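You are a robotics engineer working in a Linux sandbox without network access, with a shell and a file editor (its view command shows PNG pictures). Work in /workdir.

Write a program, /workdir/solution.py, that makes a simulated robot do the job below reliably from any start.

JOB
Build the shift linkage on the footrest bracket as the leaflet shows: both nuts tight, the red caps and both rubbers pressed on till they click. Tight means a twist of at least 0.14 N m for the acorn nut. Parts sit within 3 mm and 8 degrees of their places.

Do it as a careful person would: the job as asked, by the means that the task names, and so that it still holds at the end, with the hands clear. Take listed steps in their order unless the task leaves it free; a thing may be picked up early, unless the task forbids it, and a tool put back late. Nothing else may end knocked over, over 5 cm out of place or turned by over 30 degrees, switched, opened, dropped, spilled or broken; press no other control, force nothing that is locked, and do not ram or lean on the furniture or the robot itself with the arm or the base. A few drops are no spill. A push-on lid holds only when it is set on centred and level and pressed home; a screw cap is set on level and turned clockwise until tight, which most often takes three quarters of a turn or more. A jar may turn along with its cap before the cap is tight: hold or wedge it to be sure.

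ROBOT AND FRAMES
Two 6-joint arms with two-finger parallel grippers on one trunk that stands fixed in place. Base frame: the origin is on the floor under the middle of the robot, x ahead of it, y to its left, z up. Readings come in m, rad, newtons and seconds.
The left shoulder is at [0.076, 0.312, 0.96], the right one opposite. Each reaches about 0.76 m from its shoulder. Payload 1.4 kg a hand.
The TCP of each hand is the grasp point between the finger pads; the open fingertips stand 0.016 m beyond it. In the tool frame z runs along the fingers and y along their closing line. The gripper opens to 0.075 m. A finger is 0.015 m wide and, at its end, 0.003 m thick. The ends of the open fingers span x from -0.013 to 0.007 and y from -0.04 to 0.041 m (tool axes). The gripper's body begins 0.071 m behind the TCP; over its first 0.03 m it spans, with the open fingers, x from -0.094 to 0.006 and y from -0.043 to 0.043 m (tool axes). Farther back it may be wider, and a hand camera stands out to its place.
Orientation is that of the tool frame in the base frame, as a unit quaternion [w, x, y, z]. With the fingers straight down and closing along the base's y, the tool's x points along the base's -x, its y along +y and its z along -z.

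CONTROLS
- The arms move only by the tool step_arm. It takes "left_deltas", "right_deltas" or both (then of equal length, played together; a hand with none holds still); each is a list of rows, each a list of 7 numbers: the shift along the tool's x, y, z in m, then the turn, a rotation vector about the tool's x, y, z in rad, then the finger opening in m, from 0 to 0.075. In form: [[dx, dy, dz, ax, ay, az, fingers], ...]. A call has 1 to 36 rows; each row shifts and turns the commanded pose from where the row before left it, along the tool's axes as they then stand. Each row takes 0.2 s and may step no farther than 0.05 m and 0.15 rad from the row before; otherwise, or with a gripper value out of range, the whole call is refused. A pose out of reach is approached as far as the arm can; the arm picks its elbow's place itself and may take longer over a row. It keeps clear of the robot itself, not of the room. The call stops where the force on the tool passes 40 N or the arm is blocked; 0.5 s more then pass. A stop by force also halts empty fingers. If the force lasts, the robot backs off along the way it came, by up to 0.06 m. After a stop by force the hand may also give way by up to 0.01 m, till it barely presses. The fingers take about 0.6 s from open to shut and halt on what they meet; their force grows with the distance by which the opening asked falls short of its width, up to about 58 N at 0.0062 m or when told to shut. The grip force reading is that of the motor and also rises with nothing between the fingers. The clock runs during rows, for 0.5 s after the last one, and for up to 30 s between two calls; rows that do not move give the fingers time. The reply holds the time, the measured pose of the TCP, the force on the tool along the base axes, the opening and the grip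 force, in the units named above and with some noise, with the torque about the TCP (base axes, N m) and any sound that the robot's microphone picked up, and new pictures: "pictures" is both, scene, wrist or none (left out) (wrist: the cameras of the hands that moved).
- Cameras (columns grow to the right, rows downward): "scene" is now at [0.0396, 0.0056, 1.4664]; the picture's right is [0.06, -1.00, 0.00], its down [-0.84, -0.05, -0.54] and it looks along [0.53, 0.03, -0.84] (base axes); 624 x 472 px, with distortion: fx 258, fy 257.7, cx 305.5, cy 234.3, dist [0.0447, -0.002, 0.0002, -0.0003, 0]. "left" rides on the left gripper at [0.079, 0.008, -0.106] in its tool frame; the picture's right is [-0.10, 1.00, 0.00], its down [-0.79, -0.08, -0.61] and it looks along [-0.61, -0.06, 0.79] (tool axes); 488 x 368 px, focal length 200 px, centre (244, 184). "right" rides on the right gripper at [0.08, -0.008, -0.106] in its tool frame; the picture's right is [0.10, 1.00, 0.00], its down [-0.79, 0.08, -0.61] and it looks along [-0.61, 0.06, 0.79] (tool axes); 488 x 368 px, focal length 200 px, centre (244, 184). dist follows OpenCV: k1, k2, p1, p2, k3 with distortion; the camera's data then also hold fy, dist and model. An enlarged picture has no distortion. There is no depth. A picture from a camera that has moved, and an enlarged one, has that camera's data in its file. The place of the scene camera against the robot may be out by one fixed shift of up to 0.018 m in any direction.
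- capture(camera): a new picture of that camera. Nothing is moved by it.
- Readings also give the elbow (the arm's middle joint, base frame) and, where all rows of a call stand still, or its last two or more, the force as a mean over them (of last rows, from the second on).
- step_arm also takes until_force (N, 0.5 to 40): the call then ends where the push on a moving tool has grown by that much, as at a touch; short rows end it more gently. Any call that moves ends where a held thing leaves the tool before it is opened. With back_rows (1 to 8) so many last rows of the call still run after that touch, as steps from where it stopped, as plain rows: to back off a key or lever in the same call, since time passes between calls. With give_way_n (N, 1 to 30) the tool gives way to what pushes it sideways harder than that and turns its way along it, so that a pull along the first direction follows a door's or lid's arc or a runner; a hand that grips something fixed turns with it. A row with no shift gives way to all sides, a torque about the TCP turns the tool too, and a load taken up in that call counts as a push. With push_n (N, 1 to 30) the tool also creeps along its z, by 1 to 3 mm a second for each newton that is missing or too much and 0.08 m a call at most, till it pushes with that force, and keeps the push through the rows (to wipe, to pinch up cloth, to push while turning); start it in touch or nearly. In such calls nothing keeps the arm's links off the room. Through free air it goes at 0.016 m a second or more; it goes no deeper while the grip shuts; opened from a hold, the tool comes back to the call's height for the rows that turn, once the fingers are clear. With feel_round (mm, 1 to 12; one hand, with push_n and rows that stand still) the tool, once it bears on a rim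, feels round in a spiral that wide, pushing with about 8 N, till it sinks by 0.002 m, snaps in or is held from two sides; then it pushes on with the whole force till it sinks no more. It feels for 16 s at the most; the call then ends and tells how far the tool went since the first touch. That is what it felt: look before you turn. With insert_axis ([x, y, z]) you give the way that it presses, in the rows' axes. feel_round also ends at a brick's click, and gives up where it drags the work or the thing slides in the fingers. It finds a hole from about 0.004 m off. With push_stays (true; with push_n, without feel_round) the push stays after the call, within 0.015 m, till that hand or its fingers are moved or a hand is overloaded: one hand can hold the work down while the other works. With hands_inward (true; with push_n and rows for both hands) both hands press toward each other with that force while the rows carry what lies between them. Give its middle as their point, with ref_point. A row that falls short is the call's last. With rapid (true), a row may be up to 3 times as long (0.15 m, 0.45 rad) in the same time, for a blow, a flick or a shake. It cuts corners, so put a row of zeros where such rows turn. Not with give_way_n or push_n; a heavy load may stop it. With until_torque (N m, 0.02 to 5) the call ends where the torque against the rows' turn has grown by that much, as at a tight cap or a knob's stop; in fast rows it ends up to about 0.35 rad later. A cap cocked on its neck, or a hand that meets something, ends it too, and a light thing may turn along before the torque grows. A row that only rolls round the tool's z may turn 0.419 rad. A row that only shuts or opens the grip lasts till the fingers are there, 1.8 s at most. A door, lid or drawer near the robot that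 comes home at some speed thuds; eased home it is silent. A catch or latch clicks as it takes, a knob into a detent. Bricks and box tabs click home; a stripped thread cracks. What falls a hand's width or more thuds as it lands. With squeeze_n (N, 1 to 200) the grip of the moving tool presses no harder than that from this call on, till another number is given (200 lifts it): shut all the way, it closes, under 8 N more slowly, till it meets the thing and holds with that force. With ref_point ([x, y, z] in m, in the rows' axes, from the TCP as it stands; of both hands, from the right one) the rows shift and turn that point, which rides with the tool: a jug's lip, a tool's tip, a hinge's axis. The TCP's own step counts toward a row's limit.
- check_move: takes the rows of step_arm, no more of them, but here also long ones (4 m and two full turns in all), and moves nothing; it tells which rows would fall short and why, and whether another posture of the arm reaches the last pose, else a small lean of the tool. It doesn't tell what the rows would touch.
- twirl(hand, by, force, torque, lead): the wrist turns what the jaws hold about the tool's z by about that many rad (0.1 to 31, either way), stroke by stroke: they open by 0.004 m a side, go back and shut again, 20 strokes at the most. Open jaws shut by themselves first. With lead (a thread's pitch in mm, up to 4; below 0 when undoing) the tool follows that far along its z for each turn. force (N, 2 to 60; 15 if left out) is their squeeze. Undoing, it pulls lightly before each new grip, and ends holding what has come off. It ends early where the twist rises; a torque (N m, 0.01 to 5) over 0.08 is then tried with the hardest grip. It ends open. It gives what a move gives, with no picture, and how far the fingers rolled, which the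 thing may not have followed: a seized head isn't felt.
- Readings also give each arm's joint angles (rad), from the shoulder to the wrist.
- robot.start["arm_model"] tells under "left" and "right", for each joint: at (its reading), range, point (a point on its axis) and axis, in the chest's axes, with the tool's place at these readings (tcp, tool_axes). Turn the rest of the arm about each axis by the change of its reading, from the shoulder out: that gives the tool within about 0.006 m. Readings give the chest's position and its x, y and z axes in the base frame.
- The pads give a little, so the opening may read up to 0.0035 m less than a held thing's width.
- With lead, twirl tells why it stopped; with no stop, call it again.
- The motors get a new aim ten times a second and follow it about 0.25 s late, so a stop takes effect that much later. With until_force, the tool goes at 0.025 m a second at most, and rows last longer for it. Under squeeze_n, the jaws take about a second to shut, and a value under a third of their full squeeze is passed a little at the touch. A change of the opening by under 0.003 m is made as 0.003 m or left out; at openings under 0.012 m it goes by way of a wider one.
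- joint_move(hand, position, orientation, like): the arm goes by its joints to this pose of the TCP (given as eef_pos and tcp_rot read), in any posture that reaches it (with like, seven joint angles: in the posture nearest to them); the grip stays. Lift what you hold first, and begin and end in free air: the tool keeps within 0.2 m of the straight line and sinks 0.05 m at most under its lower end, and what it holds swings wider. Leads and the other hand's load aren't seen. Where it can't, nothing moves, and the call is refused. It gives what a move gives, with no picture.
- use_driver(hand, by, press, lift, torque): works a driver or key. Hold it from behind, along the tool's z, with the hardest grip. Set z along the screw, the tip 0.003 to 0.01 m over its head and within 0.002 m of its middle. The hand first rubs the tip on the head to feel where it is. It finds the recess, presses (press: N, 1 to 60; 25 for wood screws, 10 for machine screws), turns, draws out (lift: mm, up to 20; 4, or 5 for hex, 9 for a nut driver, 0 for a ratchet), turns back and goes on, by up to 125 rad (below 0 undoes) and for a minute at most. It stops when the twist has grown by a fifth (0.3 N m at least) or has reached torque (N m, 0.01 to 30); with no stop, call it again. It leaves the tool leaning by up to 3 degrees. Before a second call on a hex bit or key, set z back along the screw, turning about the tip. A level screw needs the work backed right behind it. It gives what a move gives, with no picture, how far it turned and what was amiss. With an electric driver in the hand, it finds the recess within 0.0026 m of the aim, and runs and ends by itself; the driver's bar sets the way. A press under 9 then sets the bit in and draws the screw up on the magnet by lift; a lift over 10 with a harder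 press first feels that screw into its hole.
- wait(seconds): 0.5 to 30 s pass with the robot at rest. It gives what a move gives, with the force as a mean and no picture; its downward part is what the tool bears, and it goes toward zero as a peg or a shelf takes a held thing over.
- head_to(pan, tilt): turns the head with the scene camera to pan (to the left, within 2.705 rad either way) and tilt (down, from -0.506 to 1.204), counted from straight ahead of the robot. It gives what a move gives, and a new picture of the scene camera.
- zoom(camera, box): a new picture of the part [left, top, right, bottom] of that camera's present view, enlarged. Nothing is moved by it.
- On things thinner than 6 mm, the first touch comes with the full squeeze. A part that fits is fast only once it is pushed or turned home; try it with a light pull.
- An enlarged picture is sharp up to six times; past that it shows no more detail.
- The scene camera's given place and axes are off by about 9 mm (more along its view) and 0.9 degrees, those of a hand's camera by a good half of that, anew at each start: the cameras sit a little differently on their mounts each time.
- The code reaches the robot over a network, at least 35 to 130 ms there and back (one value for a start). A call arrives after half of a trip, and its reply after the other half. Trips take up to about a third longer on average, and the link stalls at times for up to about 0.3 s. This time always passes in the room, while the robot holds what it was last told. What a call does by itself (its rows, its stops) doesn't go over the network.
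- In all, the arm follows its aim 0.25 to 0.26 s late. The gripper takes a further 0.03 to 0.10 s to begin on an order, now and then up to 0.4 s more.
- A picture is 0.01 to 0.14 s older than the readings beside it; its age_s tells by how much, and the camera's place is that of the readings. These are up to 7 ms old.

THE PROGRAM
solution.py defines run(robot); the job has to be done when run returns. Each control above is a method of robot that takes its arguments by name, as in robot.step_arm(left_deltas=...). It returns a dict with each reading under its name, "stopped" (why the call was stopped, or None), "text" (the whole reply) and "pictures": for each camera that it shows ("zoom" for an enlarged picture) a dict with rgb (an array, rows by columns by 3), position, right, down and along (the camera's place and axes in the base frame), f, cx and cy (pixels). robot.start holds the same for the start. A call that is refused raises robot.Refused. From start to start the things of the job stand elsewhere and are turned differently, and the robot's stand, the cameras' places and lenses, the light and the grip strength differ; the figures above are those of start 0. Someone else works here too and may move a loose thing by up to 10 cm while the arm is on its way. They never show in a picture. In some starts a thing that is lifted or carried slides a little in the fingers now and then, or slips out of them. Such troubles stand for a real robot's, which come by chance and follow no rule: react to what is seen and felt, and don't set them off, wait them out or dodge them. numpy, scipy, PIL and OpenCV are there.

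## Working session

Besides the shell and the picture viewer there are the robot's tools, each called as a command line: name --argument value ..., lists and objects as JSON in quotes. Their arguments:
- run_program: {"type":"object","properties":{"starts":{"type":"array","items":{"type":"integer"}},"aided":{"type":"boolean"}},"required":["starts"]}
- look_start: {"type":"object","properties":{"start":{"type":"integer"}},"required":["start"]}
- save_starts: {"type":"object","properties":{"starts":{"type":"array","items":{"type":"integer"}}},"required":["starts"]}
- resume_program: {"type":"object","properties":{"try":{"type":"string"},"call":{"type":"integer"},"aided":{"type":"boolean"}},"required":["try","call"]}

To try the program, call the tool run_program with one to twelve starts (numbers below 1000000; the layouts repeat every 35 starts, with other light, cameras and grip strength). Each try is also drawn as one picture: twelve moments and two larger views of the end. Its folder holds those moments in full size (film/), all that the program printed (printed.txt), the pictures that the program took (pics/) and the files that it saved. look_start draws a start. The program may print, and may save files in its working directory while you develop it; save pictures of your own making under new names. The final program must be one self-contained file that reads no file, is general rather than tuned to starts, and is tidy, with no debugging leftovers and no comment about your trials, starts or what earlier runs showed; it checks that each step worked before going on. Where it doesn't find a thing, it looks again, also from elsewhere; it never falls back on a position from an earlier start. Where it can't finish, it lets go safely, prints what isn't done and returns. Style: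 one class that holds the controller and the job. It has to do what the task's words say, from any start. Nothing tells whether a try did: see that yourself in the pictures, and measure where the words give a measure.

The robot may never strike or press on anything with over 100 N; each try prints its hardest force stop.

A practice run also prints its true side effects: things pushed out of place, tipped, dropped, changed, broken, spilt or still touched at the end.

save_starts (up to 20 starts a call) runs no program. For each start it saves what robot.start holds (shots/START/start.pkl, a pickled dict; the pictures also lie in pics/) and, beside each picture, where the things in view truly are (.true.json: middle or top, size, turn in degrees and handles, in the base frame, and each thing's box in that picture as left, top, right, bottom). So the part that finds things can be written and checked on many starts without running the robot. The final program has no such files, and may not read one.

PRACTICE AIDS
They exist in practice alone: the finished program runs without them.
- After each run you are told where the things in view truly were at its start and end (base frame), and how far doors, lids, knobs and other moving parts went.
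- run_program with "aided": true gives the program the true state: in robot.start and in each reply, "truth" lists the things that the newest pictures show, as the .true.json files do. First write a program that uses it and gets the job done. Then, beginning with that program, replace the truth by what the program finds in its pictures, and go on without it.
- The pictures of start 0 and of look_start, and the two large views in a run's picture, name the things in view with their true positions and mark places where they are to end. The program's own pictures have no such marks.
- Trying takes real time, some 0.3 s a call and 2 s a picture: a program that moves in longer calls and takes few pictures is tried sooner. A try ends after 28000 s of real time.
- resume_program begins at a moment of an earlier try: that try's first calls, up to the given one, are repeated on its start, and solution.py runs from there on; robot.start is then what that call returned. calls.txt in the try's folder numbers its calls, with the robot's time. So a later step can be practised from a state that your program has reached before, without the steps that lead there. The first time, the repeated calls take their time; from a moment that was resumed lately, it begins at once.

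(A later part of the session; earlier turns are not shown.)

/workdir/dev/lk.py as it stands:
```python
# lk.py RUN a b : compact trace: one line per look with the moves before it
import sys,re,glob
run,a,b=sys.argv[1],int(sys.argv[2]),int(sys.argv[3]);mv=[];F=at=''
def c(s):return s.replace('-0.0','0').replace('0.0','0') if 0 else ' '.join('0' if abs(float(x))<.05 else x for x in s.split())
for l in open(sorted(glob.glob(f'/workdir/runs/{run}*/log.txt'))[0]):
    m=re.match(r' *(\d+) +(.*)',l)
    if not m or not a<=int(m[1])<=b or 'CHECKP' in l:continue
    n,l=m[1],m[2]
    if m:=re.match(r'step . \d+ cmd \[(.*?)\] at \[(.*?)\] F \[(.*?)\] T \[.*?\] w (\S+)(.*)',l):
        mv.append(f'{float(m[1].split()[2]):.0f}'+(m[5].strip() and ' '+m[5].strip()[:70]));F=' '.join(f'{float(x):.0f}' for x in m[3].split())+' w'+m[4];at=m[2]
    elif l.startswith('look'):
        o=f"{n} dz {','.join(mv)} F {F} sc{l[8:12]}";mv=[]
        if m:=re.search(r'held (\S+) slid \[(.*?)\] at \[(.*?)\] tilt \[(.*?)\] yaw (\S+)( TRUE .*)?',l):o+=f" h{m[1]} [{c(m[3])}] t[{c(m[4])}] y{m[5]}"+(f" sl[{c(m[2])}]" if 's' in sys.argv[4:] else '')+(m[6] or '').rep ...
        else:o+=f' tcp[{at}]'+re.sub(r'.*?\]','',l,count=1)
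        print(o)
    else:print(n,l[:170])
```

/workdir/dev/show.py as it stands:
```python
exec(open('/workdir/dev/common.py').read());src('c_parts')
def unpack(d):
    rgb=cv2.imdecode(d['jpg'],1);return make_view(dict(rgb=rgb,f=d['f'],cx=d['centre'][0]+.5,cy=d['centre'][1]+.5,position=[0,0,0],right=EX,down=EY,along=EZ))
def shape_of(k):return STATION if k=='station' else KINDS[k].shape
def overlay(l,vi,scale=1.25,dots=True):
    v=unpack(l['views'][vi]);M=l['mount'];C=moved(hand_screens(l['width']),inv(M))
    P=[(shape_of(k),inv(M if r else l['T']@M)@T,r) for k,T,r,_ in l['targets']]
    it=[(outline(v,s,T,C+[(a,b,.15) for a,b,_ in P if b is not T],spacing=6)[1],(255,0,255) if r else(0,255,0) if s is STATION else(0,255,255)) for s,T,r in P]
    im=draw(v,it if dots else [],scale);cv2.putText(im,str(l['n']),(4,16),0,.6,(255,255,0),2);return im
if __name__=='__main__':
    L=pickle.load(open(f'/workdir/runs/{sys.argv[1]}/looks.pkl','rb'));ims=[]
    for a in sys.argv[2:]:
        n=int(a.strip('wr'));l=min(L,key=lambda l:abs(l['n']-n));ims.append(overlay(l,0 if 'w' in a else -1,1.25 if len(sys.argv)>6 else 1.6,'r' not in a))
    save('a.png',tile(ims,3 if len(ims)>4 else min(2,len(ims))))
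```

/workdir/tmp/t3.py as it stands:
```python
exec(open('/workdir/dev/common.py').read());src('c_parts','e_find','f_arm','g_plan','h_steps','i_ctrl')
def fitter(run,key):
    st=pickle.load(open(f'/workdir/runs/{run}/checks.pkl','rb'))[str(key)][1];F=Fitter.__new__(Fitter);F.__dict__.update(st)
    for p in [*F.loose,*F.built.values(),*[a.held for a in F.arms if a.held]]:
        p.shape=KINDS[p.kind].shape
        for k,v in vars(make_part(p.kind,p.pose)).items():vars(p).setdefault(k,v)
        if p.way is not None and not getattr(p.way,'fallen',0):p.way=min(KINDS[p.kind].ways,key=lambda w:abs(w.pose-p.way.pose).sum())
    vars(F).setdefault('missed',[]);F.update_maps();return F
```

```bash
cd /workdir; rm -rf runs/*/pics; python3 dev/lk.py 050_start12 1040 1260 | sed -e 's/built.* lv/lv/' | cut -c1-175
```

```text
1040 dz  F  sc0.78 h0.44 [-36.3 38.9 86.2] t[-2.2 -0.1] y3.3 T [-42 39 95] t1 y-32
1044 dz -23,-1 F 0 1 1 w14.5/14 sc0.72 h0.45 [-50.2 38.1 61.3] t[0 -0.4] y3.4 T [-55 38 70] t1 y-32
1047 dz -3 F 1 0 1 w14.5/14 sc0.71 h0.51 [-49.4 37.1 59.4] t[-0.1 -0.2] y3.2 T [-55 37 68] t1 y-32
1050 dz -2 F 0 -1 -0 w14.5/13 sc0.70 h0.45 [-48.7 36.8 57.8] t[-0.5 0] y3.2 T [-54 36 67] t1 y-32
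1053 dz -2 F -2 1 1 w14.5/14 sc0.70 h0.48 [-48.1 36.3 57.8] t[-0.8 0.2] y3.0 T [-54 36 66] t0 y-32
1056 dz -2 F -2 1 1 w14.5/14 sc0.71 h0.50 [-47.5 36.0 57.7] t[-1.0 0.2] y3.1 T [-53 36 66] t0 y-32
1059 dz -3 F -2 0 3 w14.5/14 sc0.69 h0.46 [-47.8 35.7 57.1] t[-0.8 0.5] y3.1 T [-53 36 66] t1 y-32
1062 dz -3 F 0 0 2 w14.5/14 sc0.68 h0.50 [-48.0 35.8 57.2] t[-0.5 0.6] y3.1 T [-53 36 66] t1 y-32
1062 TAP 4 False [2.0 -1.8 -1.7]
1066 dz 11,6 F -2 2 -1 w14.5/14 sc0.64 h0.48 [-53.6 37.0 59.4] t[0.7 0] y3.2 T [-57 37 67] t2 y-32
1069 dz 2 F 0 0 -1 w14.5/13 sc0.68 h0.45 [-51.9 36.3 60.6] t[0.7 -0.1] y3.3 T [-56 37 68] t2 y-32
1074 dz 1,-0,-0 F -0 -0 -1 w14.5/13 sc0.75 h0.44 [-49.9 37.7 63.2] t[-0.1 0.1] y3.1 T [-53 39 70] t1 y-32
1077 dz -0 F 0 -0 0 w14.5/14 sc0.73 h0.43 [-49.8 37.7 63.3] t[0 0.1] y3.2 T [-53 39 70] t1 y-32
1080 dz -3 F 0 0 1 w14.5/14 sc0.74 h0.35 [-48.7 37.0 63.5] t[-0.5 0.3] y3.2 T [-52 38 70] t1 y-32
1083 dz -2 F 0 0 0 w14.5/14 sc0.69 h0.42 [-50.6 38.5 59.3] t[0.1 0] y3.4 T [-54 39 66] t1 y-32
1086 dz -3 F -1 0 2 w14.5/14 sc0.69 h0.44 [-49.8 38.2 59.0] t[0 0] y3.6 T [-53 39 66] t1 y-32
1089 dz -3 F -0 -0 2 w14.5/14 sc0.72 h0.41 [-47.0 37.2 57.2] t[-0.5 0] y3.7 T [-50 38 64] t1 y-32
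1092 dz -2 F 2 0 0 w14.5/14 sc0.68 h0.43 [-46.6 36.6 54.5] t[-0.6 0] y3.8 T [-50 37 61] t1 y-32
1092 TAP 7 True [3.3 -0.4 -4.4]
1095 dz -4 F 2 0 1 w14.5/14 sc0.67 h0.50 [-46.5 36.9 52.1] t[-1.1 0.2] y3.8 T [-50 38 59] t0 y-31
1098 dz -2 F 0 1 1 w14.5/14 sc0.66 h0.43 [-46.4 37.0 51.5] t[-0.9 0.1] y3.7 T [-50 37 58] t0 y-31
1101 dz -2 F 0 0 2 w14.5/13 sc0.66 h0.46 [-46.3 36.9 51.4] t[-1.1 0] y3.8 T [-50 37 58] t0 y-31
1104 dz -10 F 2 -1 3 w14.5/13 sc0.67 h0.44 [-46.5 37.0 51.4] t[-1.1 0] y3.9 T [-50 37 58] t0 y-31
1107 dz -10 F 3 -0 3 w14.5/13 sc0.71 h0.44 [-49.4 36.1 52.1] t[-1.0 0.1] y4.2 T [-50 37 58] t0 y-31
1110 dz -10 F 2 1 6 w14.5/14 sc0.71 h0.43 [-49.9 36.0 51.9] t[-0.6 0.1] y4.3 T [-50 38 58] t0 y-31
1113 dz -10 F 2 -1 8 w14.5/14 sc0.70 h0.48 [-50.0 36.2 51.4] t[-0.1 0.1] y4.3 T [-50 38 58] t1 y-31
1118 dz 46,0,41 F 1 -1 -0 w24.5/0 sc0.80 tcp[-64.6 38.0 102.3] aim -5.3 lv 4.9/3.0
1118 BUILT lever's cap 0.96 [-0.0 0.1 1.7 0.0 0.0 -0.8] False
1119 PRESS lever's cap
1122 dz 94,-152 F -0 1 0 w0.0/42 sc0.82 tcp[-49.7 38.0 106.2] aim 0.0 lv 3.4/3.0
1126 dz -21,-1 F 2 -1 -1 w0.0/42 sc0.83 tcp[-49.2 36.7 85.8] aim 0.5 lv 3.4/3.0
1129 dz -5 F 0 0 2 w0.0/41 sc0.81 tcp[-49.9 36.8 82.6] aim 3.0 lv 3.5/3.0
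1132 dz -5 F 0 0 3 w0.0/42 sc0.81 tcp[-49.1 37.1 83.0] aim 7.6 lv 3.5/3.0
1135 dz -9 F -0 0 6 w0.0/41 sc0.81 tcp[-49.4 35.8 82.7] aim 15.4 lv 3.5/3.0
1138 dz -9 F -2 1 10 w0.0/42 sc0.83 tcp[-48.9 37.0 82.0] aim 22.7 lv 3.4/3.0
1141 dz -9 F 1 0 13 w0.0/42 sc0.82 tcp[-48.5 37.5 82.1] aim 30.1 lv 3.4/3.0
1144 dz -8 F 1 -1 16 w0.0/42 sc0.82 tcp[-48.5 36.3 81.1] aim 36.8 lv 3.3/3.0
1147 dz -8 F 0 0 21 w0.0/42 sc0.81 tcp[-49.8 35.9 81.1] aim 43.8 lv 3.3/3.0
1150 dz -8 F -1 -0 24 w0.0/42 sc0.81 tcp[-49.5 37.8 80.5] aim 50.8 lv 3.1/3.0
1153 dz -8 F -2 1 28 w0.0/42 sc0.81 tcp[-50.1 36.7 80.0] aim 57.2 lv 3.3/3.0
1156 dz -8 F 0 0 30 w0.0/42 sc0.48 tcp[-51.8 37.8 77.5] aim 61.2 lv 3.3/3.0
1159 dz -8 F -1 -1 32 w0.0/42 sc0.53 tcp[-50.4 37.0 76.4] aim 66.7 lv 4.0/3.0
1161 SAID lever's cap: it has not clicked
1162 PRESS lever's cap
1165 dz 72,30,160,-154 F -0 -0 -0 w0.0/42 sc0.82 tcp[-48.4 37.0 103.2] aim 0.0 lv 3.4/3.0
1173 dz -19,-0,1,1,1,1 F -0 -0 -1 w0.0/42 sc0.81 tcp[-49.4 36.8 84.9] aim -4.2 lv 3.3/3.0
1176 dz -5 F 0 -1 -0 w0.0/42 sc0.81 tcp[-47.4 36.1 83.6] aim -0.4 lv 3.3/3.0
1179 dz -9 F -2 1 3 w0.0/42 sc0.82 tcp[-49.5 36.1 81.9] aim 6.2 lv 3.4/3.0
1182 dz -9 F -1 0 6 w0.0/42 sc0.82 tcp[-48.4 37.7 81.2] aim 13.7 lv 3.3/3.0
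1185 dz -9 F -0 -0 12 w0.0/42 sc0.83 tcp[-49.0 36.4 81.5] aim 21.5 lv 3.3/3.0
1188 dz -8 F -1 0 13 w0.0/42 sc0.81 tcp[-49.0 37.0 81.0] aim 28.6 lv 3.2/3.0
1191 dz -8 F 0 -1 18 w0.0/42 sc0.81 tcp[-49.1 36.5 81.1] aim 35.9 lv 3.2/3.0
1194 dz -8 F 2 -1 22 w0.0/42 sc0.82 tcp[-49.2 36.3 81.2] aim 43.3 lv 3.2/3.0
1197 dz -8 F -0 2 25 w0.0/42 sc0.81 tcp[-49.8 35.0 81.1] aim 50.4 lv 3.2/3.0
1200 dz -8 F -0 1 27 w0.0/42 sc0.61 tcp[-50.3 38.2 79.7] aim 56.1 lv 3.4/3.0
1203 dz -8 F -1 0 30 w0.0/42 sc0.51 tcp[-49.5 37.4 78.2] aim 60.7 lv 3.7/3.0
1205 SAID lever's cap: it has not clicked
1206 PRESS lever's cap
1209 dz 66,30,158,-155 F -0 0 1 w0.0/42 sc0.82 tcp[-47.6 36.4 104.1] aim 0.0 lv 3.2/3.0
1214 dz -19,-0,1 F -0 0 -0 w0.0/42 sc0.82 tcp[-49.7 37.3 84.5] aim -1.9 lv 3.3/3.0
1217 dz -5 F -0 0 1 w0.0/42 sc0.81 tcp[-49.7 37.7 82.2] aim 1.1 lv 3.2/3.0
1220 dz -5 F -1 0 4 w0.0/42 sc0.82 tcp[-49.7 38.0 81.9] aim 5.7 lv 3.2/3.0
1223 dz -9 F -2 2 7 w0.0/42 sc0.81 tcp[-50.3 37.3 81.2] aim 13.2 lv 3.2/3.0
1226 dz -9 F -0 -0 11 w0.0/41 sc0.79 tcp[-49.8 37.5 81.4] aim 20.9 lv 3.2/3.0
1229 dz -9 F -2 0 14 w0.0/41 sc0.80 tcp[-49.9 38.6 80.9] aim 28.2 lv 3.2/3.0
1232 dz -8 F -1 1 18 w0.0/42 sc0.81 tcp[-50.4 36.6 81.2] aim 35.8 lv 3.1/3.0
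1235 dz -8 F -1 1 21 w0.0/42 sc0.81 tcp[-49.7 39.4 81.2] aim 43.4 lv 3.1/3.0
1238 dz -8 F -2 1 25 w0.0/42 sc0.80 tcp[-50.1 37.6 80.9] aim 50.5 lv 3.2/3.0
1241 dz -8 F -2 0 28 w0.0/41 sc0.81 tcp[-50.6 36.0 81.0] aim 57.7 lv 3.2/3.0
1244 dz -8 F -1 1 31 w0.0/42 sc0.40 tcp[-52.6 39.8 77.8] aim 61.7 lv 5.8/3.0
1247 dz -8 F -2 3 33 w0.0/41 sc0.36 tcp[-51.7 38.5 75.1] aim 67.5 lv 5.7/3.0
1249 SAID lever's cap: it has not clicked
1258 SURVEY peg 1.51 t0.48 toe 1.65 t0.57 cap 1.98 lever 4.1 shift arm 3.0
1258 TRUTH lev[11.0 31.0 54.0]t1y4 was[-5.0 40.0 43.0]t0 arm[-23.0 -101.0 42.0]t0y2 rod[-50.0 -32.0 45.0]t1 nut[-5.0 40.0 54.0]t0 nut[-5.0 -100.0 54.0]t0 cap[-50.0 38.0 57.0]t
1258 PICK cap right cost 0.82 direct from [47.5 -358.3 -4.0] z [5.9 1.6 -7.9] x [-7.6 -2.0 -6.2] place z [4.0 4.7 -7.9] x [-5.2 -6.0 -6.2] open 29.9
```

```bash
cd /workdir; ls runs/050_start12; grep -n -i -E "heard|sound" runs/050_start12/log.txt | sed -e 's/cmd.*F \[/F [/' | cut -c1-200 | head -8; echo; sed -n '1135,1138p' runs/050_start12/calls.txt | cut -c1-200; for r in 050_start8 050_start13 050_start17 050_start18 050_start19 050_start6; do echo $r; grep -E "heard|PRESS|BUILT.*(cap|rubber)" runs/$r/log.txt | sed -e 's/cmd.*at \[/[/' -e 's/T \[[^]]*\]//' | cut -c1-130; done
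```

```text
calls.txt
checks.pkl
film
film.png
heads.pkl
log.txt
looks.pkl
printed.txt
solution.py

1135 1387.6 s zoom
1136 1388.8 s step_arm
1137 1388.9 s capture
1138 1389.1 s zoom
050_start8
1062 step l 1 [-53.4 39.8 67.7] F [-1.3 0.3 13.0]  w 14.4/12   heard: snap
1069 BUILT lever's cap 0.94 [0.0 -0.3 0.0 -0.0 -0.0 -1.3] True
1134 step r 1 [-50.6 -100.9 69.6] F [0.9 0.7 12.6]  w 14.1/15   heard: snap
1141 BUILT shift arm's cap 0.93 [0.0 -0.1 0.0 0.0 -0.0 46.1] True
1299 BUILT peg rubber 0.53 [0.0 0.0 6.9 0.0 -0.0 -89.9] False
1300 PRESS peg rubber
1334 step l 1 [18.5 98.5 130.5] F [-0.5 -0.3 13.3]  w 0.0/0   heard: snap
1461 BUILT toe rubber 0.50 [1.0 2.8 8.5 -0.0 0.0 76.9] False
1463 PRESS toe rubber
1494 step l 1 [61.0 13.1 95.6] F [-2.9 1.5 24.5]  w 0.0/0   heard: snap
050_start13
1100 BUILT lever's cap 0.61 [0.1 1.1 1.5 -0.0 0.0 1.5] False
1101 PRESS lever's cap
1123 step l 1 [-50.0 41.6 81.6] F [-1.8 -0.1 18.9]  w 0.0/3   heard: snap
1207 BUILT shift arm's cap 0.97 [-0.0 -0.1 2.7 0.0 0.0 0.9] False
1208 PRESS shift arm's cap
1237 step l 1 [-49.5 -101.6 80.6] F [-0.3 -0.7 16.4]  w 0.0/3   heard: snap
1331 BUILT peg rubber 0.38 [0.0 0.0 10.0 -0.0 0.0 40.4] False
1333 PRESS peg rubber
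1361 step l 1 [19.6 102.0 130.7] F [-1.3 0.0 18.9]  w 0.0/3   heard: snap
1538 BUILT toe rubber 0.50 [-0.5 -1.1 7.6 -0.0 0.0 118.0] False
1540 PRESS toe rubber
1563 step l 1 [68.4 7.3 100.1] F [0.0 -0.2 10.4]  w 0.0/3   heard: snap
050_start17
1130 BUILT lever's cap 0.84 [-0.0 0.5 1.6 -0.0 0.0 13.5] False
1131 PRESS lever's cap
1160 step l 1 [-50.0 39.0 79.6] F [-0.6 1.5 24.0]  w 0.3/1   heard: snap
1241 step r 1 [-50.5 -102.5 68.1] F [-1.9 0.3 13.6]  w 14.6/13   heard: snap
1248 BUILT shift arm's cap 0.97 [-0.0 0.1 -0.0 -0.0 0.0 -74.7] True
1367 BUILT peg rubber 0.21 [0.0 0.0 10.0 0.0 0.0 16.6] False
1369 PRESS peg rubber
1403 step l 1 [19.0 99.5 129.8] F [0.6 -0.3 20.0]  w 0.1/0   heard: snap
1607 BUILT toe rubber 0.52 [-0.7 -1.7 8.2 -0.0 0.0 76.1] False
1609 PRESS toe rubber
1644 step l 2 [60.9 17.5 96.7] F [-3.3 2.5 22.6]  w 0.1/0   heard: snap
050_start18
1029 BUILT lever's cap 0.90 [0.0 0.1 1.6 -0.0 0.0 1.3] False
1030 PRESS lever's cap
1064 step l 1 [-48.8 38.6 80.7] F [-1.6 0.5 16.0]  w 0.0/2   heard: snap
1141 BUILT shift arm's cap 0.93 [-0.0 0.3 0.8 0.0 -0.0 0.3] False
1142 PRESS shift arm's cap
1173 step r 1 [-51.4 -99.6 82.1] F [-2.7 -2.3 18.2]  w 0.4/0   heard: snap
1326 BUILT peg rubber 0.37 [0.0 0.0 12.9 0.0 -0.0 -92.2] False
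1327 PRESS peg rubber
1358 step l 1 [20.1 99.0 129.4] F [0.5 1.0 13.3]  w 0.0/44   heard: snap
1541 BUILT toe rubber 0.39 [-0.6 -1.3 8.0 -0.0 0.0 108.9] False
1543 PRESS toe rubber
1574 step l 1 [68.1 10.9 100.0] F [0.9 0.4 9.9]  w 0.0/44   heard: snap
050_start19
1232 BUILT lever's cap 0.64 [-0.0 -0.2 2.4 0.0 0.0 17.9] False
1233 PRESS lever's cap
1266 step l 1 [-49.2 40.1 80.7] F [-0.4 -0.6 20.1]  w 0.0/42   heard: snap
1358 BUILT shift arm's cap 0.86 [-0.0 -0.2 3.3 0.0 -0.0 105.9] False
1359 PRESS shift arm's cap
1391 step r 1 [-49.5 -99.4 81.6] F [-0.7 0.1 20.6]  w 0.4/0   heard: snap
1547 BUILT peg rubber 0.52 [0.0 0.0 10.7 0.0 0.0 -3.9] False
1549 PRESS peg rubber
1578 step l 2 [13.3 103.2 130.8] F [-3.9 2.1 15.1]  w 0.0/41   heard: snap
1665 BUILT toe rubber 0.48 [-0.0 -0.1 7.8 -0.0 0.0 89.8] False
1666 PRESS toe rubber
1698 step r 1 [64.9 8.1 96.3] F [0.3 -0.4 18.2]  w 0.0/0   heard: snap
050_start6
1246 step l 1 [-58.3 39.4 65.1] F [-6.0 2.4 18.6]  w 14.4/13   heard: snap
1253 BUILT lever's cap 0.88 [-0.0 0.4 -0.0 0.0 0.0 13.2] True
1341 BUILT shift arm's cap 0.96 [0.0 0.0 2.0 0.0 -0.0 45.4] False
1342 PRESS shift arm's cap
1371 step r 1 [-49.9 -100.5 81.9] F [0.6 0.1 19.4]  w 0.0/42   heard: snap
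1586 BUILT peg rubber 0.16 [0.0 0.0 59.8 0.0 0.0 -1.2] False
1587 PRESS peg rubber
1642 step l 1 [15.4 103.2 128.9] F [0.0 1.1 21.0]  w 0.6/0   heard: snap
1803 BUILT toe rubber 0.43 [-0.5 -1.3 8.3 -0.0 0.0 75.0] False
1805 PRESS toe rubber
1837 step l 2 [62.4 16.0 93.4] F [-1.9 0.4 20.1]  w 0.6/0   heard: snap
```

```bash
cd /workdir; for r in 043_start12 044_start12 045_start12 047_start12; do echo $r; grep -E "heard|PRESS|BUILT.*(cap|rubber)" runs/$r/log.txt | sed -e 's/cmd.*at \[/[/' -e 's/T \[[^]]*\]//' | cut -c1-130; done; grep -h -o "heard.*" runs/*/log.txt | sort | uniq -c; OMP_NUM_THREADS=1 python3 dev/show.py 050_start12 1118r 1126r 1153r 1159r 1173r 1214r
```

```text
043_start12
044_start12
045_start12
047_start12
1315 BUILT lever's cap 0.95 [-0.0 1.2 1.8 0.0 -0.0 -1.5] False
1316 PRESS lever's cap
1342 step l 1 [-49.2 38.4 81.0] F [-0.7 0.8 15.7]  w 0.0/1   heard: snap
1423 BUILT shift arm's cap 0.95 [0.0 -0.5 2.4 -0.0 -0.0 -91.8] False
1424 PRESS shift arm's cap
1450 step l 1 [-49.4 -101.3 80.4] F [0.0 -0.3 16.8]  w 0.0/1   heard: snap
1616 BUILT peg rubber 0.58 [0.0 0.0 3.3 0.0 0.0 -76.7] False
1617 PRESS peg rubber
1640 step l 1 [20.5 102.0 130.0] F [-1.5 -0.1 15.5]  w 0.0/0   heard: snap
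     89 heard: snap
      1 heard: thudgrep: runs/044_start12/log.txt: No such file or directory
```

View /workdir/tmp/a.png

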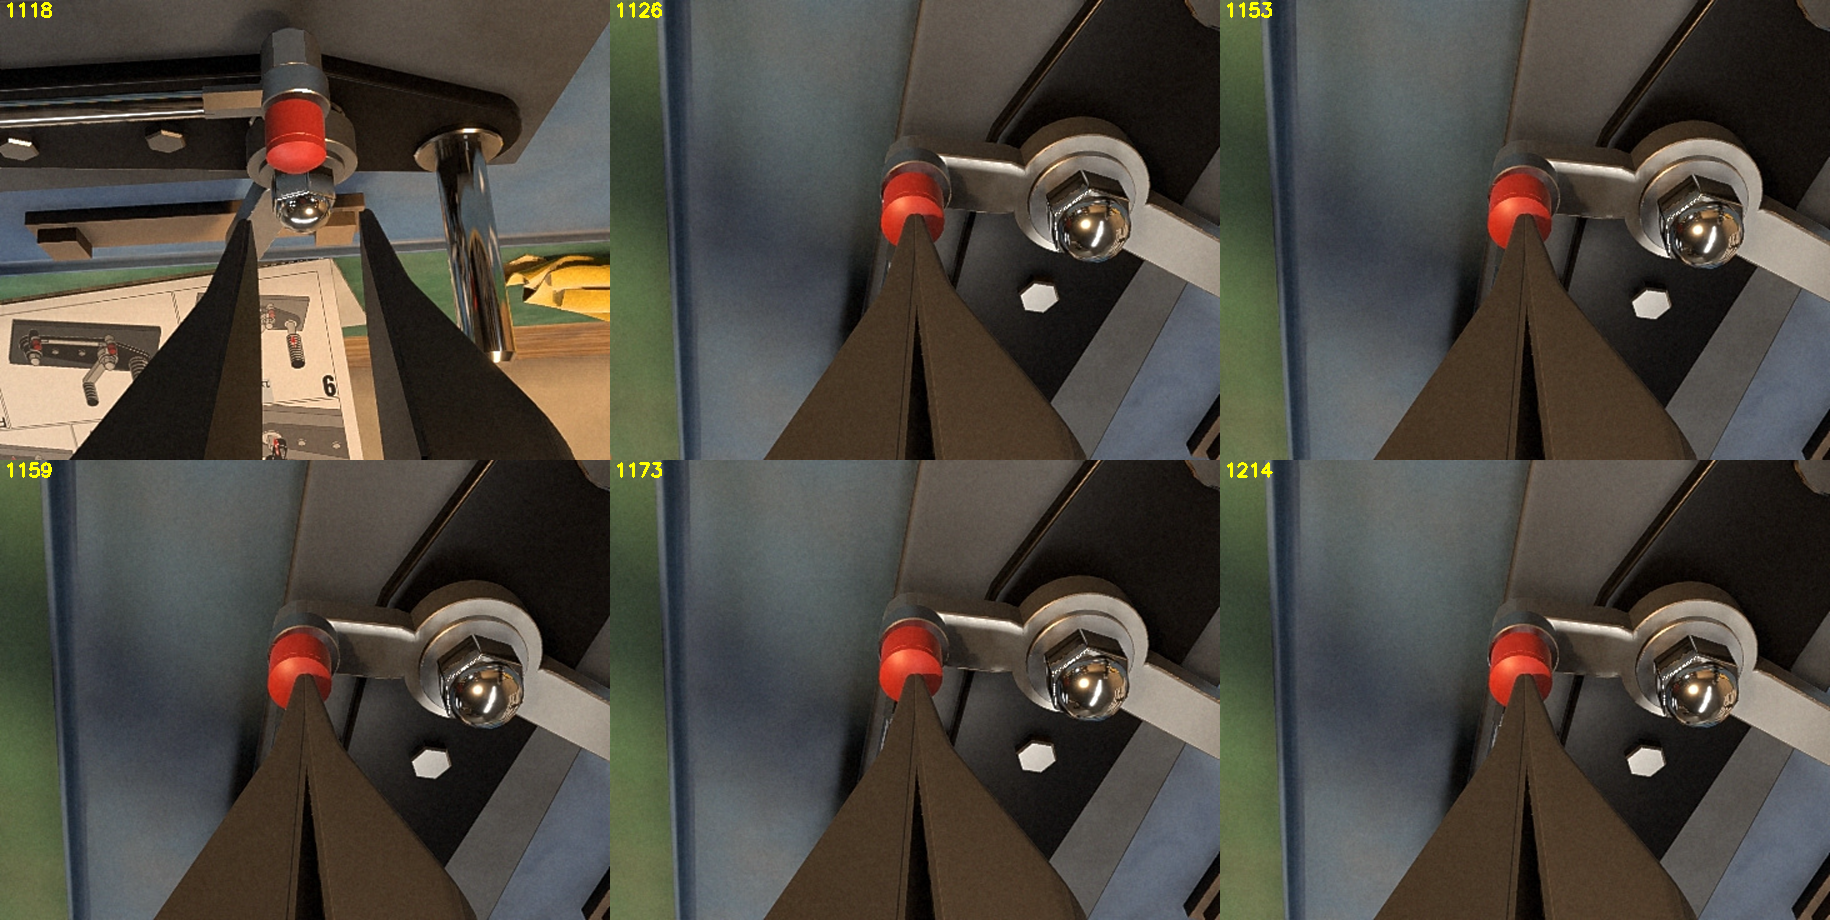

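```bash
cd /workdir; awk '$1>=1150 && $1<=1161' runs/050_start12/log.txt | grep -E "look|step" | sed -e 's/built.* lv/ lv/' | cut -c1-130; python3 dev/lk.py 050_start4 490 600 | sed -e 's/built.* lv/lv/' | cut -c1-175;  awk '$1>=900' runs/050_start4/log.txt | grep -E "SURVEY|PICK|SAID" | cut -c1-150 | head -40
```

```text
1150     look sc 0.81/1102 d [-0.1 -1.0 0.9 0.0 -0.1 -0.2] aim 50.8  lv 3.1/3.0
1151 step l 1 cmd [-4.0 0.5 -8.3] at [-50.1 36.7 80.0] F [-1.9 1.2 27.6] T [0.04 0.07 0.03] w 0.0/42   
1153     look sc 0.81/1102 d [0.5 0.0 1.4 -0.0 -0.2 -0.1] aim 57.2  lv 3.3/3.0
1154 step l 1 cmd [-4.0 0.6 -8.2] at [-51.8 37.8 77.5] F [0.2 0.5 29.5] T [ 0.07  0.04 -0.02] w 0.0/42   
1156     look sc 0.48/1099 d [2.3 -0.4 1.2 0.2 0.1 -0.1] aim 61.2  lv 3.3/3.0
1157 step l 1 cmd [-3.8 0.2 -8.1] at [-50.4 37.0 76.4] F [-1.1 -1.3 32.3] T [ 0.09  0.   -0.01] w 0.0/42   
1159     look sc 0.53/1107 d [1.2 -0.5 2.6 -0.1 -0.0 -0.0] aim 66.7  lv 4.0/3.0
1160 step l 6 cmd [35.8 -3.1 72.5] at [-45.8 36.2 88.5] F [-1.0 1.6 4.0] T [ 0.   -0.01  0.02] w 0.0/42   
1161 step l 7 cmd [2.1 -1.0 30.1] at [-49.1 37.6 101.6] F [-0.7 0.2 -0.5] T [-0.01  0.   -0.01] w 0.0/41   
493 dz 0,40 F -1 -2 -1 w40.9/0 sc0.84 tcp[-6.8 -100.4 81.0] aim -7.3 lv 0.1/-0.2
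493 BUILT shift arm 0.64 [0.0 0.0 0.0 -0.0 0.0 -0.2] True
493 STEP pivot nut cpu 89 sim 414
502 SURVEY rod 1.07 cap 1.81 cap 1.39 peg 1.53 t0.34 toe 1.69 t0.31 nut 1.61 nut 1.47 lever -0.0 shift arm 1.7
502 TRUTH bus[-5.0 40.0 35.0]t4 lev[10.0 28.0 54.0]t6y0 was[-5.0 40.0 45.0]t6 arm[-23.0 -100.0 42.0]t0y1
502 PICK nut left cost 0.54 direct from [26.2 171.6 0.0] z [1.5 0.9 -9.8] x [-8.2 -5.4 -1.7] place z [0.9 -1.5 -9.8] x [-4.9 8.5 -1.7] open 34
505 dz 237,-155 F -2 0 -0 w33.9/0 sc0.83 tcp[25.6 170.6 70.0] aim 0.0 lv 0.3/1.7 nut 0.51 at [26.4 171.1 -0.0] 33.0
508 dz -20 F 2 -0 0 w33.9/0 sc0.80 tcp[26.9 170.4 50.7] aim 0.3 lv -0.2/1.7 nut 0.44 at [25.8 171.4 -0.0] 33.4
511 dz -20 F -0 0 -0 w33.9/0 sc0.68 tcp[25.3 170.2 30.5] aim 0.5 lv -0.2/1.7 nut 0.27 at [25.8 171.4 -0.0] 33.4
514 dz -10 F 2 1 0 w33.9/0 sc0.77 tcp[25.0 170.0 20.6] aim 0.8 lv -0.2/1.7 nut 0.52 at [27.5 171.6 0.2] 39.4
519 dz 0,1,1 F -2 0 1 w33.9/0 sc0.73 tcp[25.6 171.1 19.8] aim -1.9 lv -0.2/1.7 nut 0.50 at [26.5 171.0 -0.0] 32.2
522 dz -0 F -3 0 1 w33.9/0 sc0.75 tcp[26.2 171.8 20.2] aim -2.1 lv -0.2/1.7 nut 0.53 at [26.9 171.0 0.2] 33.2
525 dz 0 {'squeeze_n': 30} F -1 -0 0 w18.5/28 sc0.79 tcp[26.0 170.8 20.1] aim -1.9 lv -0.2/1.7 nut 0.52 at [26.2 171.8 0.1] 38.0
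528 dz 25 F 3 -1 -1 w18.5/27 sc0.82 h0.67 [23.0 172.0 17.6] t[0.4 -0.7] y32.8 T [23 172 27] t1 y153
528 PLACE pivot nut
529 SAID pivot nut: the nut has slipped out of the fingers
538 SURVEY rod 1.07 cap 1.84 cap 1.34 peg 1.54 t0.34 toe 1.69 t0.32 nut 1.60 nut 1.14 F89(4mm) lever -0.5 shift arm 1.7
538 TRUTH bus[-5.0 40.0 35.0]t4 lev[10.0 28.0 54.0]t6y0 was[-5.0 40.0 45.0]t6 arm[-23.0 -100.0 42.0]t0y1 nut[64.0 179.0 9.0]t161
538 PICK nut left cost 0.69 relay from [72.2 183.8 9.5] z [4.2 2.7 -8.7] x [-7.3 -4.6 -5.0] place z [-0.0 -5.5 -8.4] x [-0.0 -8.4 5.5] open 36.0
541 dz 61 stopped in row 5 (left hand): the held thing left the tool; the comman,109,-65 F -1 -0 1 w36.0/0 sc0.82 tcp[61.7 173.6 75.1] aim 0.0 lv -0.5/1.7 nut 0.30 at [72.2 18
544 dz -25 F -0 -0 0 w36.0/0 sc0.65 tcp[64.2 175.5 51.8] aim 1.1 lv -0.5/1.7 nut 0.29 at [72.2 183.8 9.5] -59.7
547 dz -0 F -3 0 1 w36.0/0 sc0.65 tcp[63.5 178.7 49.6] aim -0.2 lv -0.5/1.7 nut 0.23 at [72.2 183.8 9.5] -59.7
548 SAID pivot nut: the nut is not where it was seen
557 SURVEY rod 1.07 cap 1.83 cap 1.39 peg 1.53 t0.33 toe 1.68 t0.30 nut 1.60 nut 1.01(7mm) lever -0.5 shift arm 1.7
557 TRUTH lev[10.0 28.0 54.0]t6y0 was[-5.0 40.0 45.0]t6 arm[-23.0 -100.0 42.0]t0y1 nut[64.0 179.0 9.0]t161
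557 PICK nut left cost 0.61 direct from [70.1 181.8 -0.1] z [3.3 -1.0 -9.4] x [-9.0 2.7 -3.4] place z [1.7 3.0 -9.4] x [-4.7 -8.1 -3.4] open 34
560 dz 15,168,-120 F -1 0 1 w32.9/0 sc0.76 tcp[65.2 180.8 70.5] aim 0.0 lv 1.5/1.7 nut 0.22 at [70.1 181.8 -0.1] 43.3
563 dz -21 F -4 0 -0 w32.9/0 sc0.77 tcp[67.1 181.7 49.8] aim -0.4 lv 1.2/1.7 nut 0.24 at [70.1 181.8 -0.1] 43.3
564 SAID pivot nut: the nut is not where it was seen
573 SURVEY rod 1.07 cap 1.84 cap 1.38 peg 1.54 t0.33 toe 1.69 t0.31 nut 1.61 nut 1.11 F90(4mm) lever 1.2 shift arm 1.7
573 TRUTH bus[-5.0 40.0 35.0]t4 lev[10.0 28.0 54.0]t6y0 was[-5.0 40.0 45.0]t6 arm[-23.0 -100.0 42.0]t0y1 nut[64.0 179.0 9.0]t161
573 PICK nut right cost 0.16 relay from [-116.4 -347.8 -4.0] z [1.4 3.1 -9.4] x [-3.9 -8.5 -3.4] place z [1.7 3.0 -9.4] x [-4.7 -8.1 -3.4] open 34
576 dz 15,241,-159 F 0 1 -1 w33.9/0 sc0.67 tcp[-117.0 -352.4 64.0] aim 0.0 lv 1.2/1.7 nut 0.78 at [-114.4 -343.1 -4.0] 5.1
579 dz -18 F 0 -1 1 w33.9/0 sc0.70 tcp[-114.9 -344.4 45.5] aim -0.8 lv 1.2/1.7 nut 0.73 at [-112.6 -343.4 -3.9] 5.7
582 dz -20 F 0 -0 0 w33.9/0 sc0.76 tcp[-114.8 -345.7 26.3] aim -0.8 lv 1.2/1.7 nut 0.68 at [-114.5 -343.4 -3.8] 6.4
585 dz 1 F 1 0 0 w33.9/0 sc0.76 tcp[-115.9 -345.0 25.1] aim -1.9 lv 1.2/1.7 nut 0.70 at [-114.6 -343.4 -3.7] 6.6
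588 dz 1 F -1 0 0 w33.9/0 sc0.76 tcp[-116.3 -345.6 26.0] aim -2.1 lv 1.2/1.7 nut 0.71 at [-114.9 -343.4 -3.6] 6.1
592 dz -9,-1 F 2 0 -1 w33.9/0 sc0.73 tcp[-115.2 -345.8 17.5] aim -0.4 lv 1.2/1.7 nut 0.73 at [-114.6 -343.6 -3.6] 6.1
595 dz 0 {'squeeze_n': 30} F -0 0 -0 w18.2/28 sc0.73 tcp[-116.4 -345.5 15.4] aim -1.8 lv 1.2/1.7 nut 0.74 at [-115.6 -343.5 -3.5] 6.7
598 dz 25 F -0 1 -1 w18.2/27 sc0.76 h0.71 [-118.7 -343.8 17.9] t[0.4 -0.3] y6.0 T [-120 -347 27] t0 y5
 917 SURVEY rod 1.08 cap 1.84 cap 1.35 peg 1.54 t0.33 toe 1.68 t0.29 nut 1.13 F89(4mm) lever -1.8 shift arm 1.6
 917 PICK nut left cost 0.73 relay from [72.2 183.6 9.5] z [4.3 2.6 -8.7] x [-7.4 -4.4 -5.0] place z [-0.0 -5.5 -8.3] x [-0.0 -8.3 5.5] open 36.0
 924 SAID shaft nut: the nut is not where it was seen
 933 SURVEY rod 1.08 cap 1.83 cap 1.39 peg 1.54 t0.33 toe 1.69 t0.27 nut 1.03(6mm) lever -1.8 shift arm 1.6
 933 PICK nut left cost 1.22 direct from [70.4 182.0 -0.1] z [4.9 -1.0 -8.7] x [-8.5 1.8 -5.0] place z [5.0 0.0 -8.7] x [-8.7 0.0 -5.0] open 34
 940 SAID shaft nut: the nut is not where it was seen
 949 SURVEY rod 1.10 cap 1.83 cap 1.37 peg 1.54 t0.34 toe 1.69 t0.27 lever -1.8 shift arm 1.6
 968 PICK nut left cost 1.73 direct from [71.2 179.4 0.0] z [5.0 -0.6 -8.7] x [-8.6 1.0 -5.0] place z [5.0 0.0 -8.7] x [-8.7 0.0 -5.0] open 34
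 975 SAID shaft nut: the nut is not where it was seen
 984 SURVEY rod 1.10 cap 1.86 cap 1.40 peg 1.54 t0.34 toe 1.69 t0.26 nut 0.97 F81(21mm) lever -1.7 shift arm 1.6
 984 PICK nut left cost 1.31 relay from [72.8 183.9 9.8] z [2.5 -4.3 -8.7] x [-4.3 7.5 -5.0] place z [5.6 -5.0 -6.6] x [3.2 8.7 -3.8] open 35.35160127
 991 SAID shaft nut: the nut is not where it was seen
1000 SURVEY rod 1.10 cap 1.86 cap 1.40 peg 1.54 t0.35 toe 1.68 t0.25 nut 0.71 F89(155mm) lever -1.7 shift arm 1.6
1000 PICK nut left cost 1.09 relay from [-67.4 235.4 17.9] z [7.1 0.0 -7.1] x [-7.1 -0.0 -7.1] place z [0.0 -5.1 -8.6] x [-0.0 -8.6 5.1] open 36.0
1017 SAID shaft nut: the nut is not where it was seen
1026 SURVEY rod 1.08 cap 1.85 cap 1.38 peg 1.54 t0.35 toe 1.68 t0.24 lever -1.7 shift arm 1.6
1036 PICK nut left cost 3.51 direct from [45.8 317.5 0.0] z [2.1 4.6 -8.7] x [-3.6 -7.9 -5.0] place z [5.0 0.0 -8.7] x [-8.7 0.0 -5.0] open 27
1043 SAID shaft nut: the nut is not where it was seen
1052 SURVEY rod 1.08 cap 1.85 cap 1.36 peg 1.54 t0.35 toe 1.69 t0.24 lever -1.7 shift arm 1.6
1081 SAID shaft nut: no grip brings the nut to its place
1089 SURVEY rod 1.10 cap 1.85 cap 1.37 peg 1.54 t0.35 toe 1.69 t0.25 lever -1.7 shift arm 1.6
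1127 SAID shaft nut: no grip brings the nut to its place
1135 SURVEY rod 1.09 cap 1.84 cap 1.40 peg 1.54 t0.35 toe 1.69 t0.26 lever -1.7 shift arm 1.6
1173 SAID shaft nut: no nut is in sight
1181 SURVEY rod 1.09 cap 1.82 cap 1.38 peg 1.54 t0.35 toe 1.69 t0.26 lever -1.7 shift arm 1.6
1219 SAID shaft nut: no grip brings the nut to its place
1227 SURVEY rod 1.10 cap 1.85 cap 1.40 peg 1.54 t0.35 toe 1.69 t0.26 lever -1.7 shift arm 1.6
1265 SAID shaft nut: no nut is in sight
1273 SURVEY rod 1.08 cap 1.83 cap 1.38 peg 1.54 t0.35 toe 1.69 t0.25 lever -1.7 shift arm 1.6
1302 SAID shaft nut: no grip brings the nut to its place
1310 SURVEY rod 1.09 cap 1.86 cap 1.40 peg 1.54 t0.34 toe 1.69 t0.25 lever -1.7 shift arm 1.6
1348 SAID shaft nut: no nut is in sight
1356 SURVEY rod 1.10 cap 1.86 cap 1.37 peg 1.54 t0.34 toe 1.69 t0.24 lever -1.7 shift arm 1.6
1394 SAID shaft nut: no nut is in sight
1394 SAID the shaft nut is given up
1394 SAID Not done: shaft nut, rod, lever's cap, shift arm's cap, peg rubber, toe rubber
```

```bash
cd /workdir; cat dev/fall.py; cat dev/fg.py; OMP_NUM_THREADS=1 python3 dev/show.py 050_start4 541r 544r 560r 563r
```

```text
_print=print
def run(robot):
    global print
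    d=Dev(robot,STATE);t0=time.time()
    def print(*a):d.note('SAID',*a);_print(d.n,*a)
    def true(kind):return [f"{fmt(np.array(t['centre'])*1000-d.S)}t{t['tilt']:.0f}" for t in d.things.values() if NAMES.get(t['name'])==kind]
    try:
        d.prepare();d.checkpoint('ready');rng=np.random.default_rng(int(d.S[1]+d.S[0]+d.loose[0].pose[0,3])+2000)
        for kind in rng.permutation(['bushing','lever','arm','nut','cap','washer','rod'])[:4]:
            kind=str(kind);K=KINDS[kind];step=[s for s in STEPS if s.kind==kind][0];d.troubled=set()
            try:
                d.clear_hands();part=d.find(kind)[0];d.update_maps(without=part);plan=None
                for tilt,h in ([(rng.choice([0,20]),40)]*4 if kind in PERCHES else [(rng.choice([80,115]),50),(80,50),(70,50),(60,45),(45,60)]):
                    spots=np.array([[*(part.pose[:2,3]*rng.uniform(.55,.95)+rng.normal(0,15,2)),0] for _ in range(3)])
                    R=turn(EX,tilt*DEG)@(turns(1) if K.symmetry>2 else turn(EZ,np.array([0,25,-25,155,180,205])*DEG));R=raised(R,h-apply(R,K.shape.points)[...,2].min(-1))
                    goals=(pose(spots)[:,None,None]@turns(12)[:,None]@R).reshape(-1,4,4);goals=goals[overhead(d.maps,apply(goals,K.shape.points[::6]),3).min(1)>8]
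                    P=transfers(d.arms,d.maps,K,part.way,part.pose[None],goals,K.symmetry,20) if len(goals) else 0
                    if P:plan=min(P.values(),key=lambda p:p.cost);break
                if plan is None:d.say('no plan',kind);continue
                plan.way=None;d.pick(part,plan);d.travel(plan.arm,plan.place);d.open_hand(plan.arm,min(75,plan.width+22));d.back_off(plan.arm,40);d.troubled={kind}
            except RuntimeError as e:d.say('while dropping',kind,e);continue
            for k in range(6):
                try:
                    d.clear_hands();d.checkpoint(f'{kind}{k}');P=d.find(kind);F=[p for p in P if p.way.fallen]
                    d.say(kind,'true',*true(kind),'seen',*[f"{fmt(apply(p.pose,(p.shape.points.max(0)+p.shape.points.min(0))/2))}t{np.arccos(min(1,p.pose[2,2]))/DEG:.0f}m{p.merit:.2f}" for p in P])
                    if not F:break
                    d.find=lambda kind:F
                    try:d.transfer(step) if not step.on else d.transfer(Record(**{**vars(step),'on':None}))
                    finally:del d.find
                except RuntimeError as e:d.say(kind,e)
        d.clear_hands()
    except Exception:print(traceback.format_exc()[-600:])
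    finally:d.finish();_print(f'{time.time()-t0:.0f}s real {time.process_time():.0f}s cpu')
# fg.py run:checkpoint ... : redo the survey after a checkpoint, list candidates of the troubled kind, draw the best
__name__='x';exec(open('/workdir/dev/ff.py').read());exec(open('/workdir/tmp/t3.py').read().split('\n',1)[1]);ims=[];_rate=rate
for a in sys.argv[1:]:
    r,key=a.split(':');n=pickle.load(open(f'/workdir/runs/{r}/checks.pkl','rb'))[key][0];F=fitter(r,key);h=[h for h in pickle.load(open(f'/workdir/runs/{r}/heads.pkl','rb')) if h['n']>n][0]
    F.first_scene=overview([unpack(v) for v in F.first['views']],F.first['head']);V=[unpack(v) for v in h['views']];F.head=h['head'];F.head_views=lambda:V;F.park=lambda a:0;R=[];t0=time.time()
    def rate(p,*a):_rate(p,*a);R.append(p)
    F.survey();sc=overview(V,F.head)
    for kind in F.troubled:
        T=[t for t in h['things'] if NAMES.get(t['name'])==kind];c=lambda p:apply(p.pose,(p.shape.points.max(0)+p.shape.points.min(0))/2)
        def err(p):t=min(T,key=lambda t:np.linalg.norm(np.array(t['centre'])*1000-h['S']-c(p)));return f"{p.merit:.2f} t{np.arccos(min(1,p.pose[2,2]))/DEG:.0f}/{t['tilt']} e{np.linalg.norm(np.array(t['centre'])*1000-h['S']-c(p)):.0f}"
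        P=sorted([p for p in R if p.kind==kind],key=lambda p:-p.merit);print(a,f'{time.time()-t0:.0f}s',[err(p) for p in F.loose if p.kind==kind],'|',[err(p) for p in P[:7]])
        for p in [p for p in F.loose if p.kind==kind]:
            v=nearest_view(sc,p);u=project(v,apply(inv(F.head),c(p)));w=int(min(130,max(32,1.3*np.ptp(p.shape.points,axis=0).max())));k=160/w
            im=cv2.resize(cv2.getRectSubPix(v.rgb,(2*w,2*w),tuple(map(float,u))),(320,320),interpolation=cv2.INTER_CUBIC);im=(255*(im/255)**.7).astype(np.uint8)
            for q in outline(v,p.shape,inv(F.head)@p.pose)[1]:cv2.circle(im,tuple(((q-u+w)*k).round().astype(int)),1,(0,255,0),-1)
            ims.append(im)
save('a.png',tile(ims,min(4,len(ims))))
```

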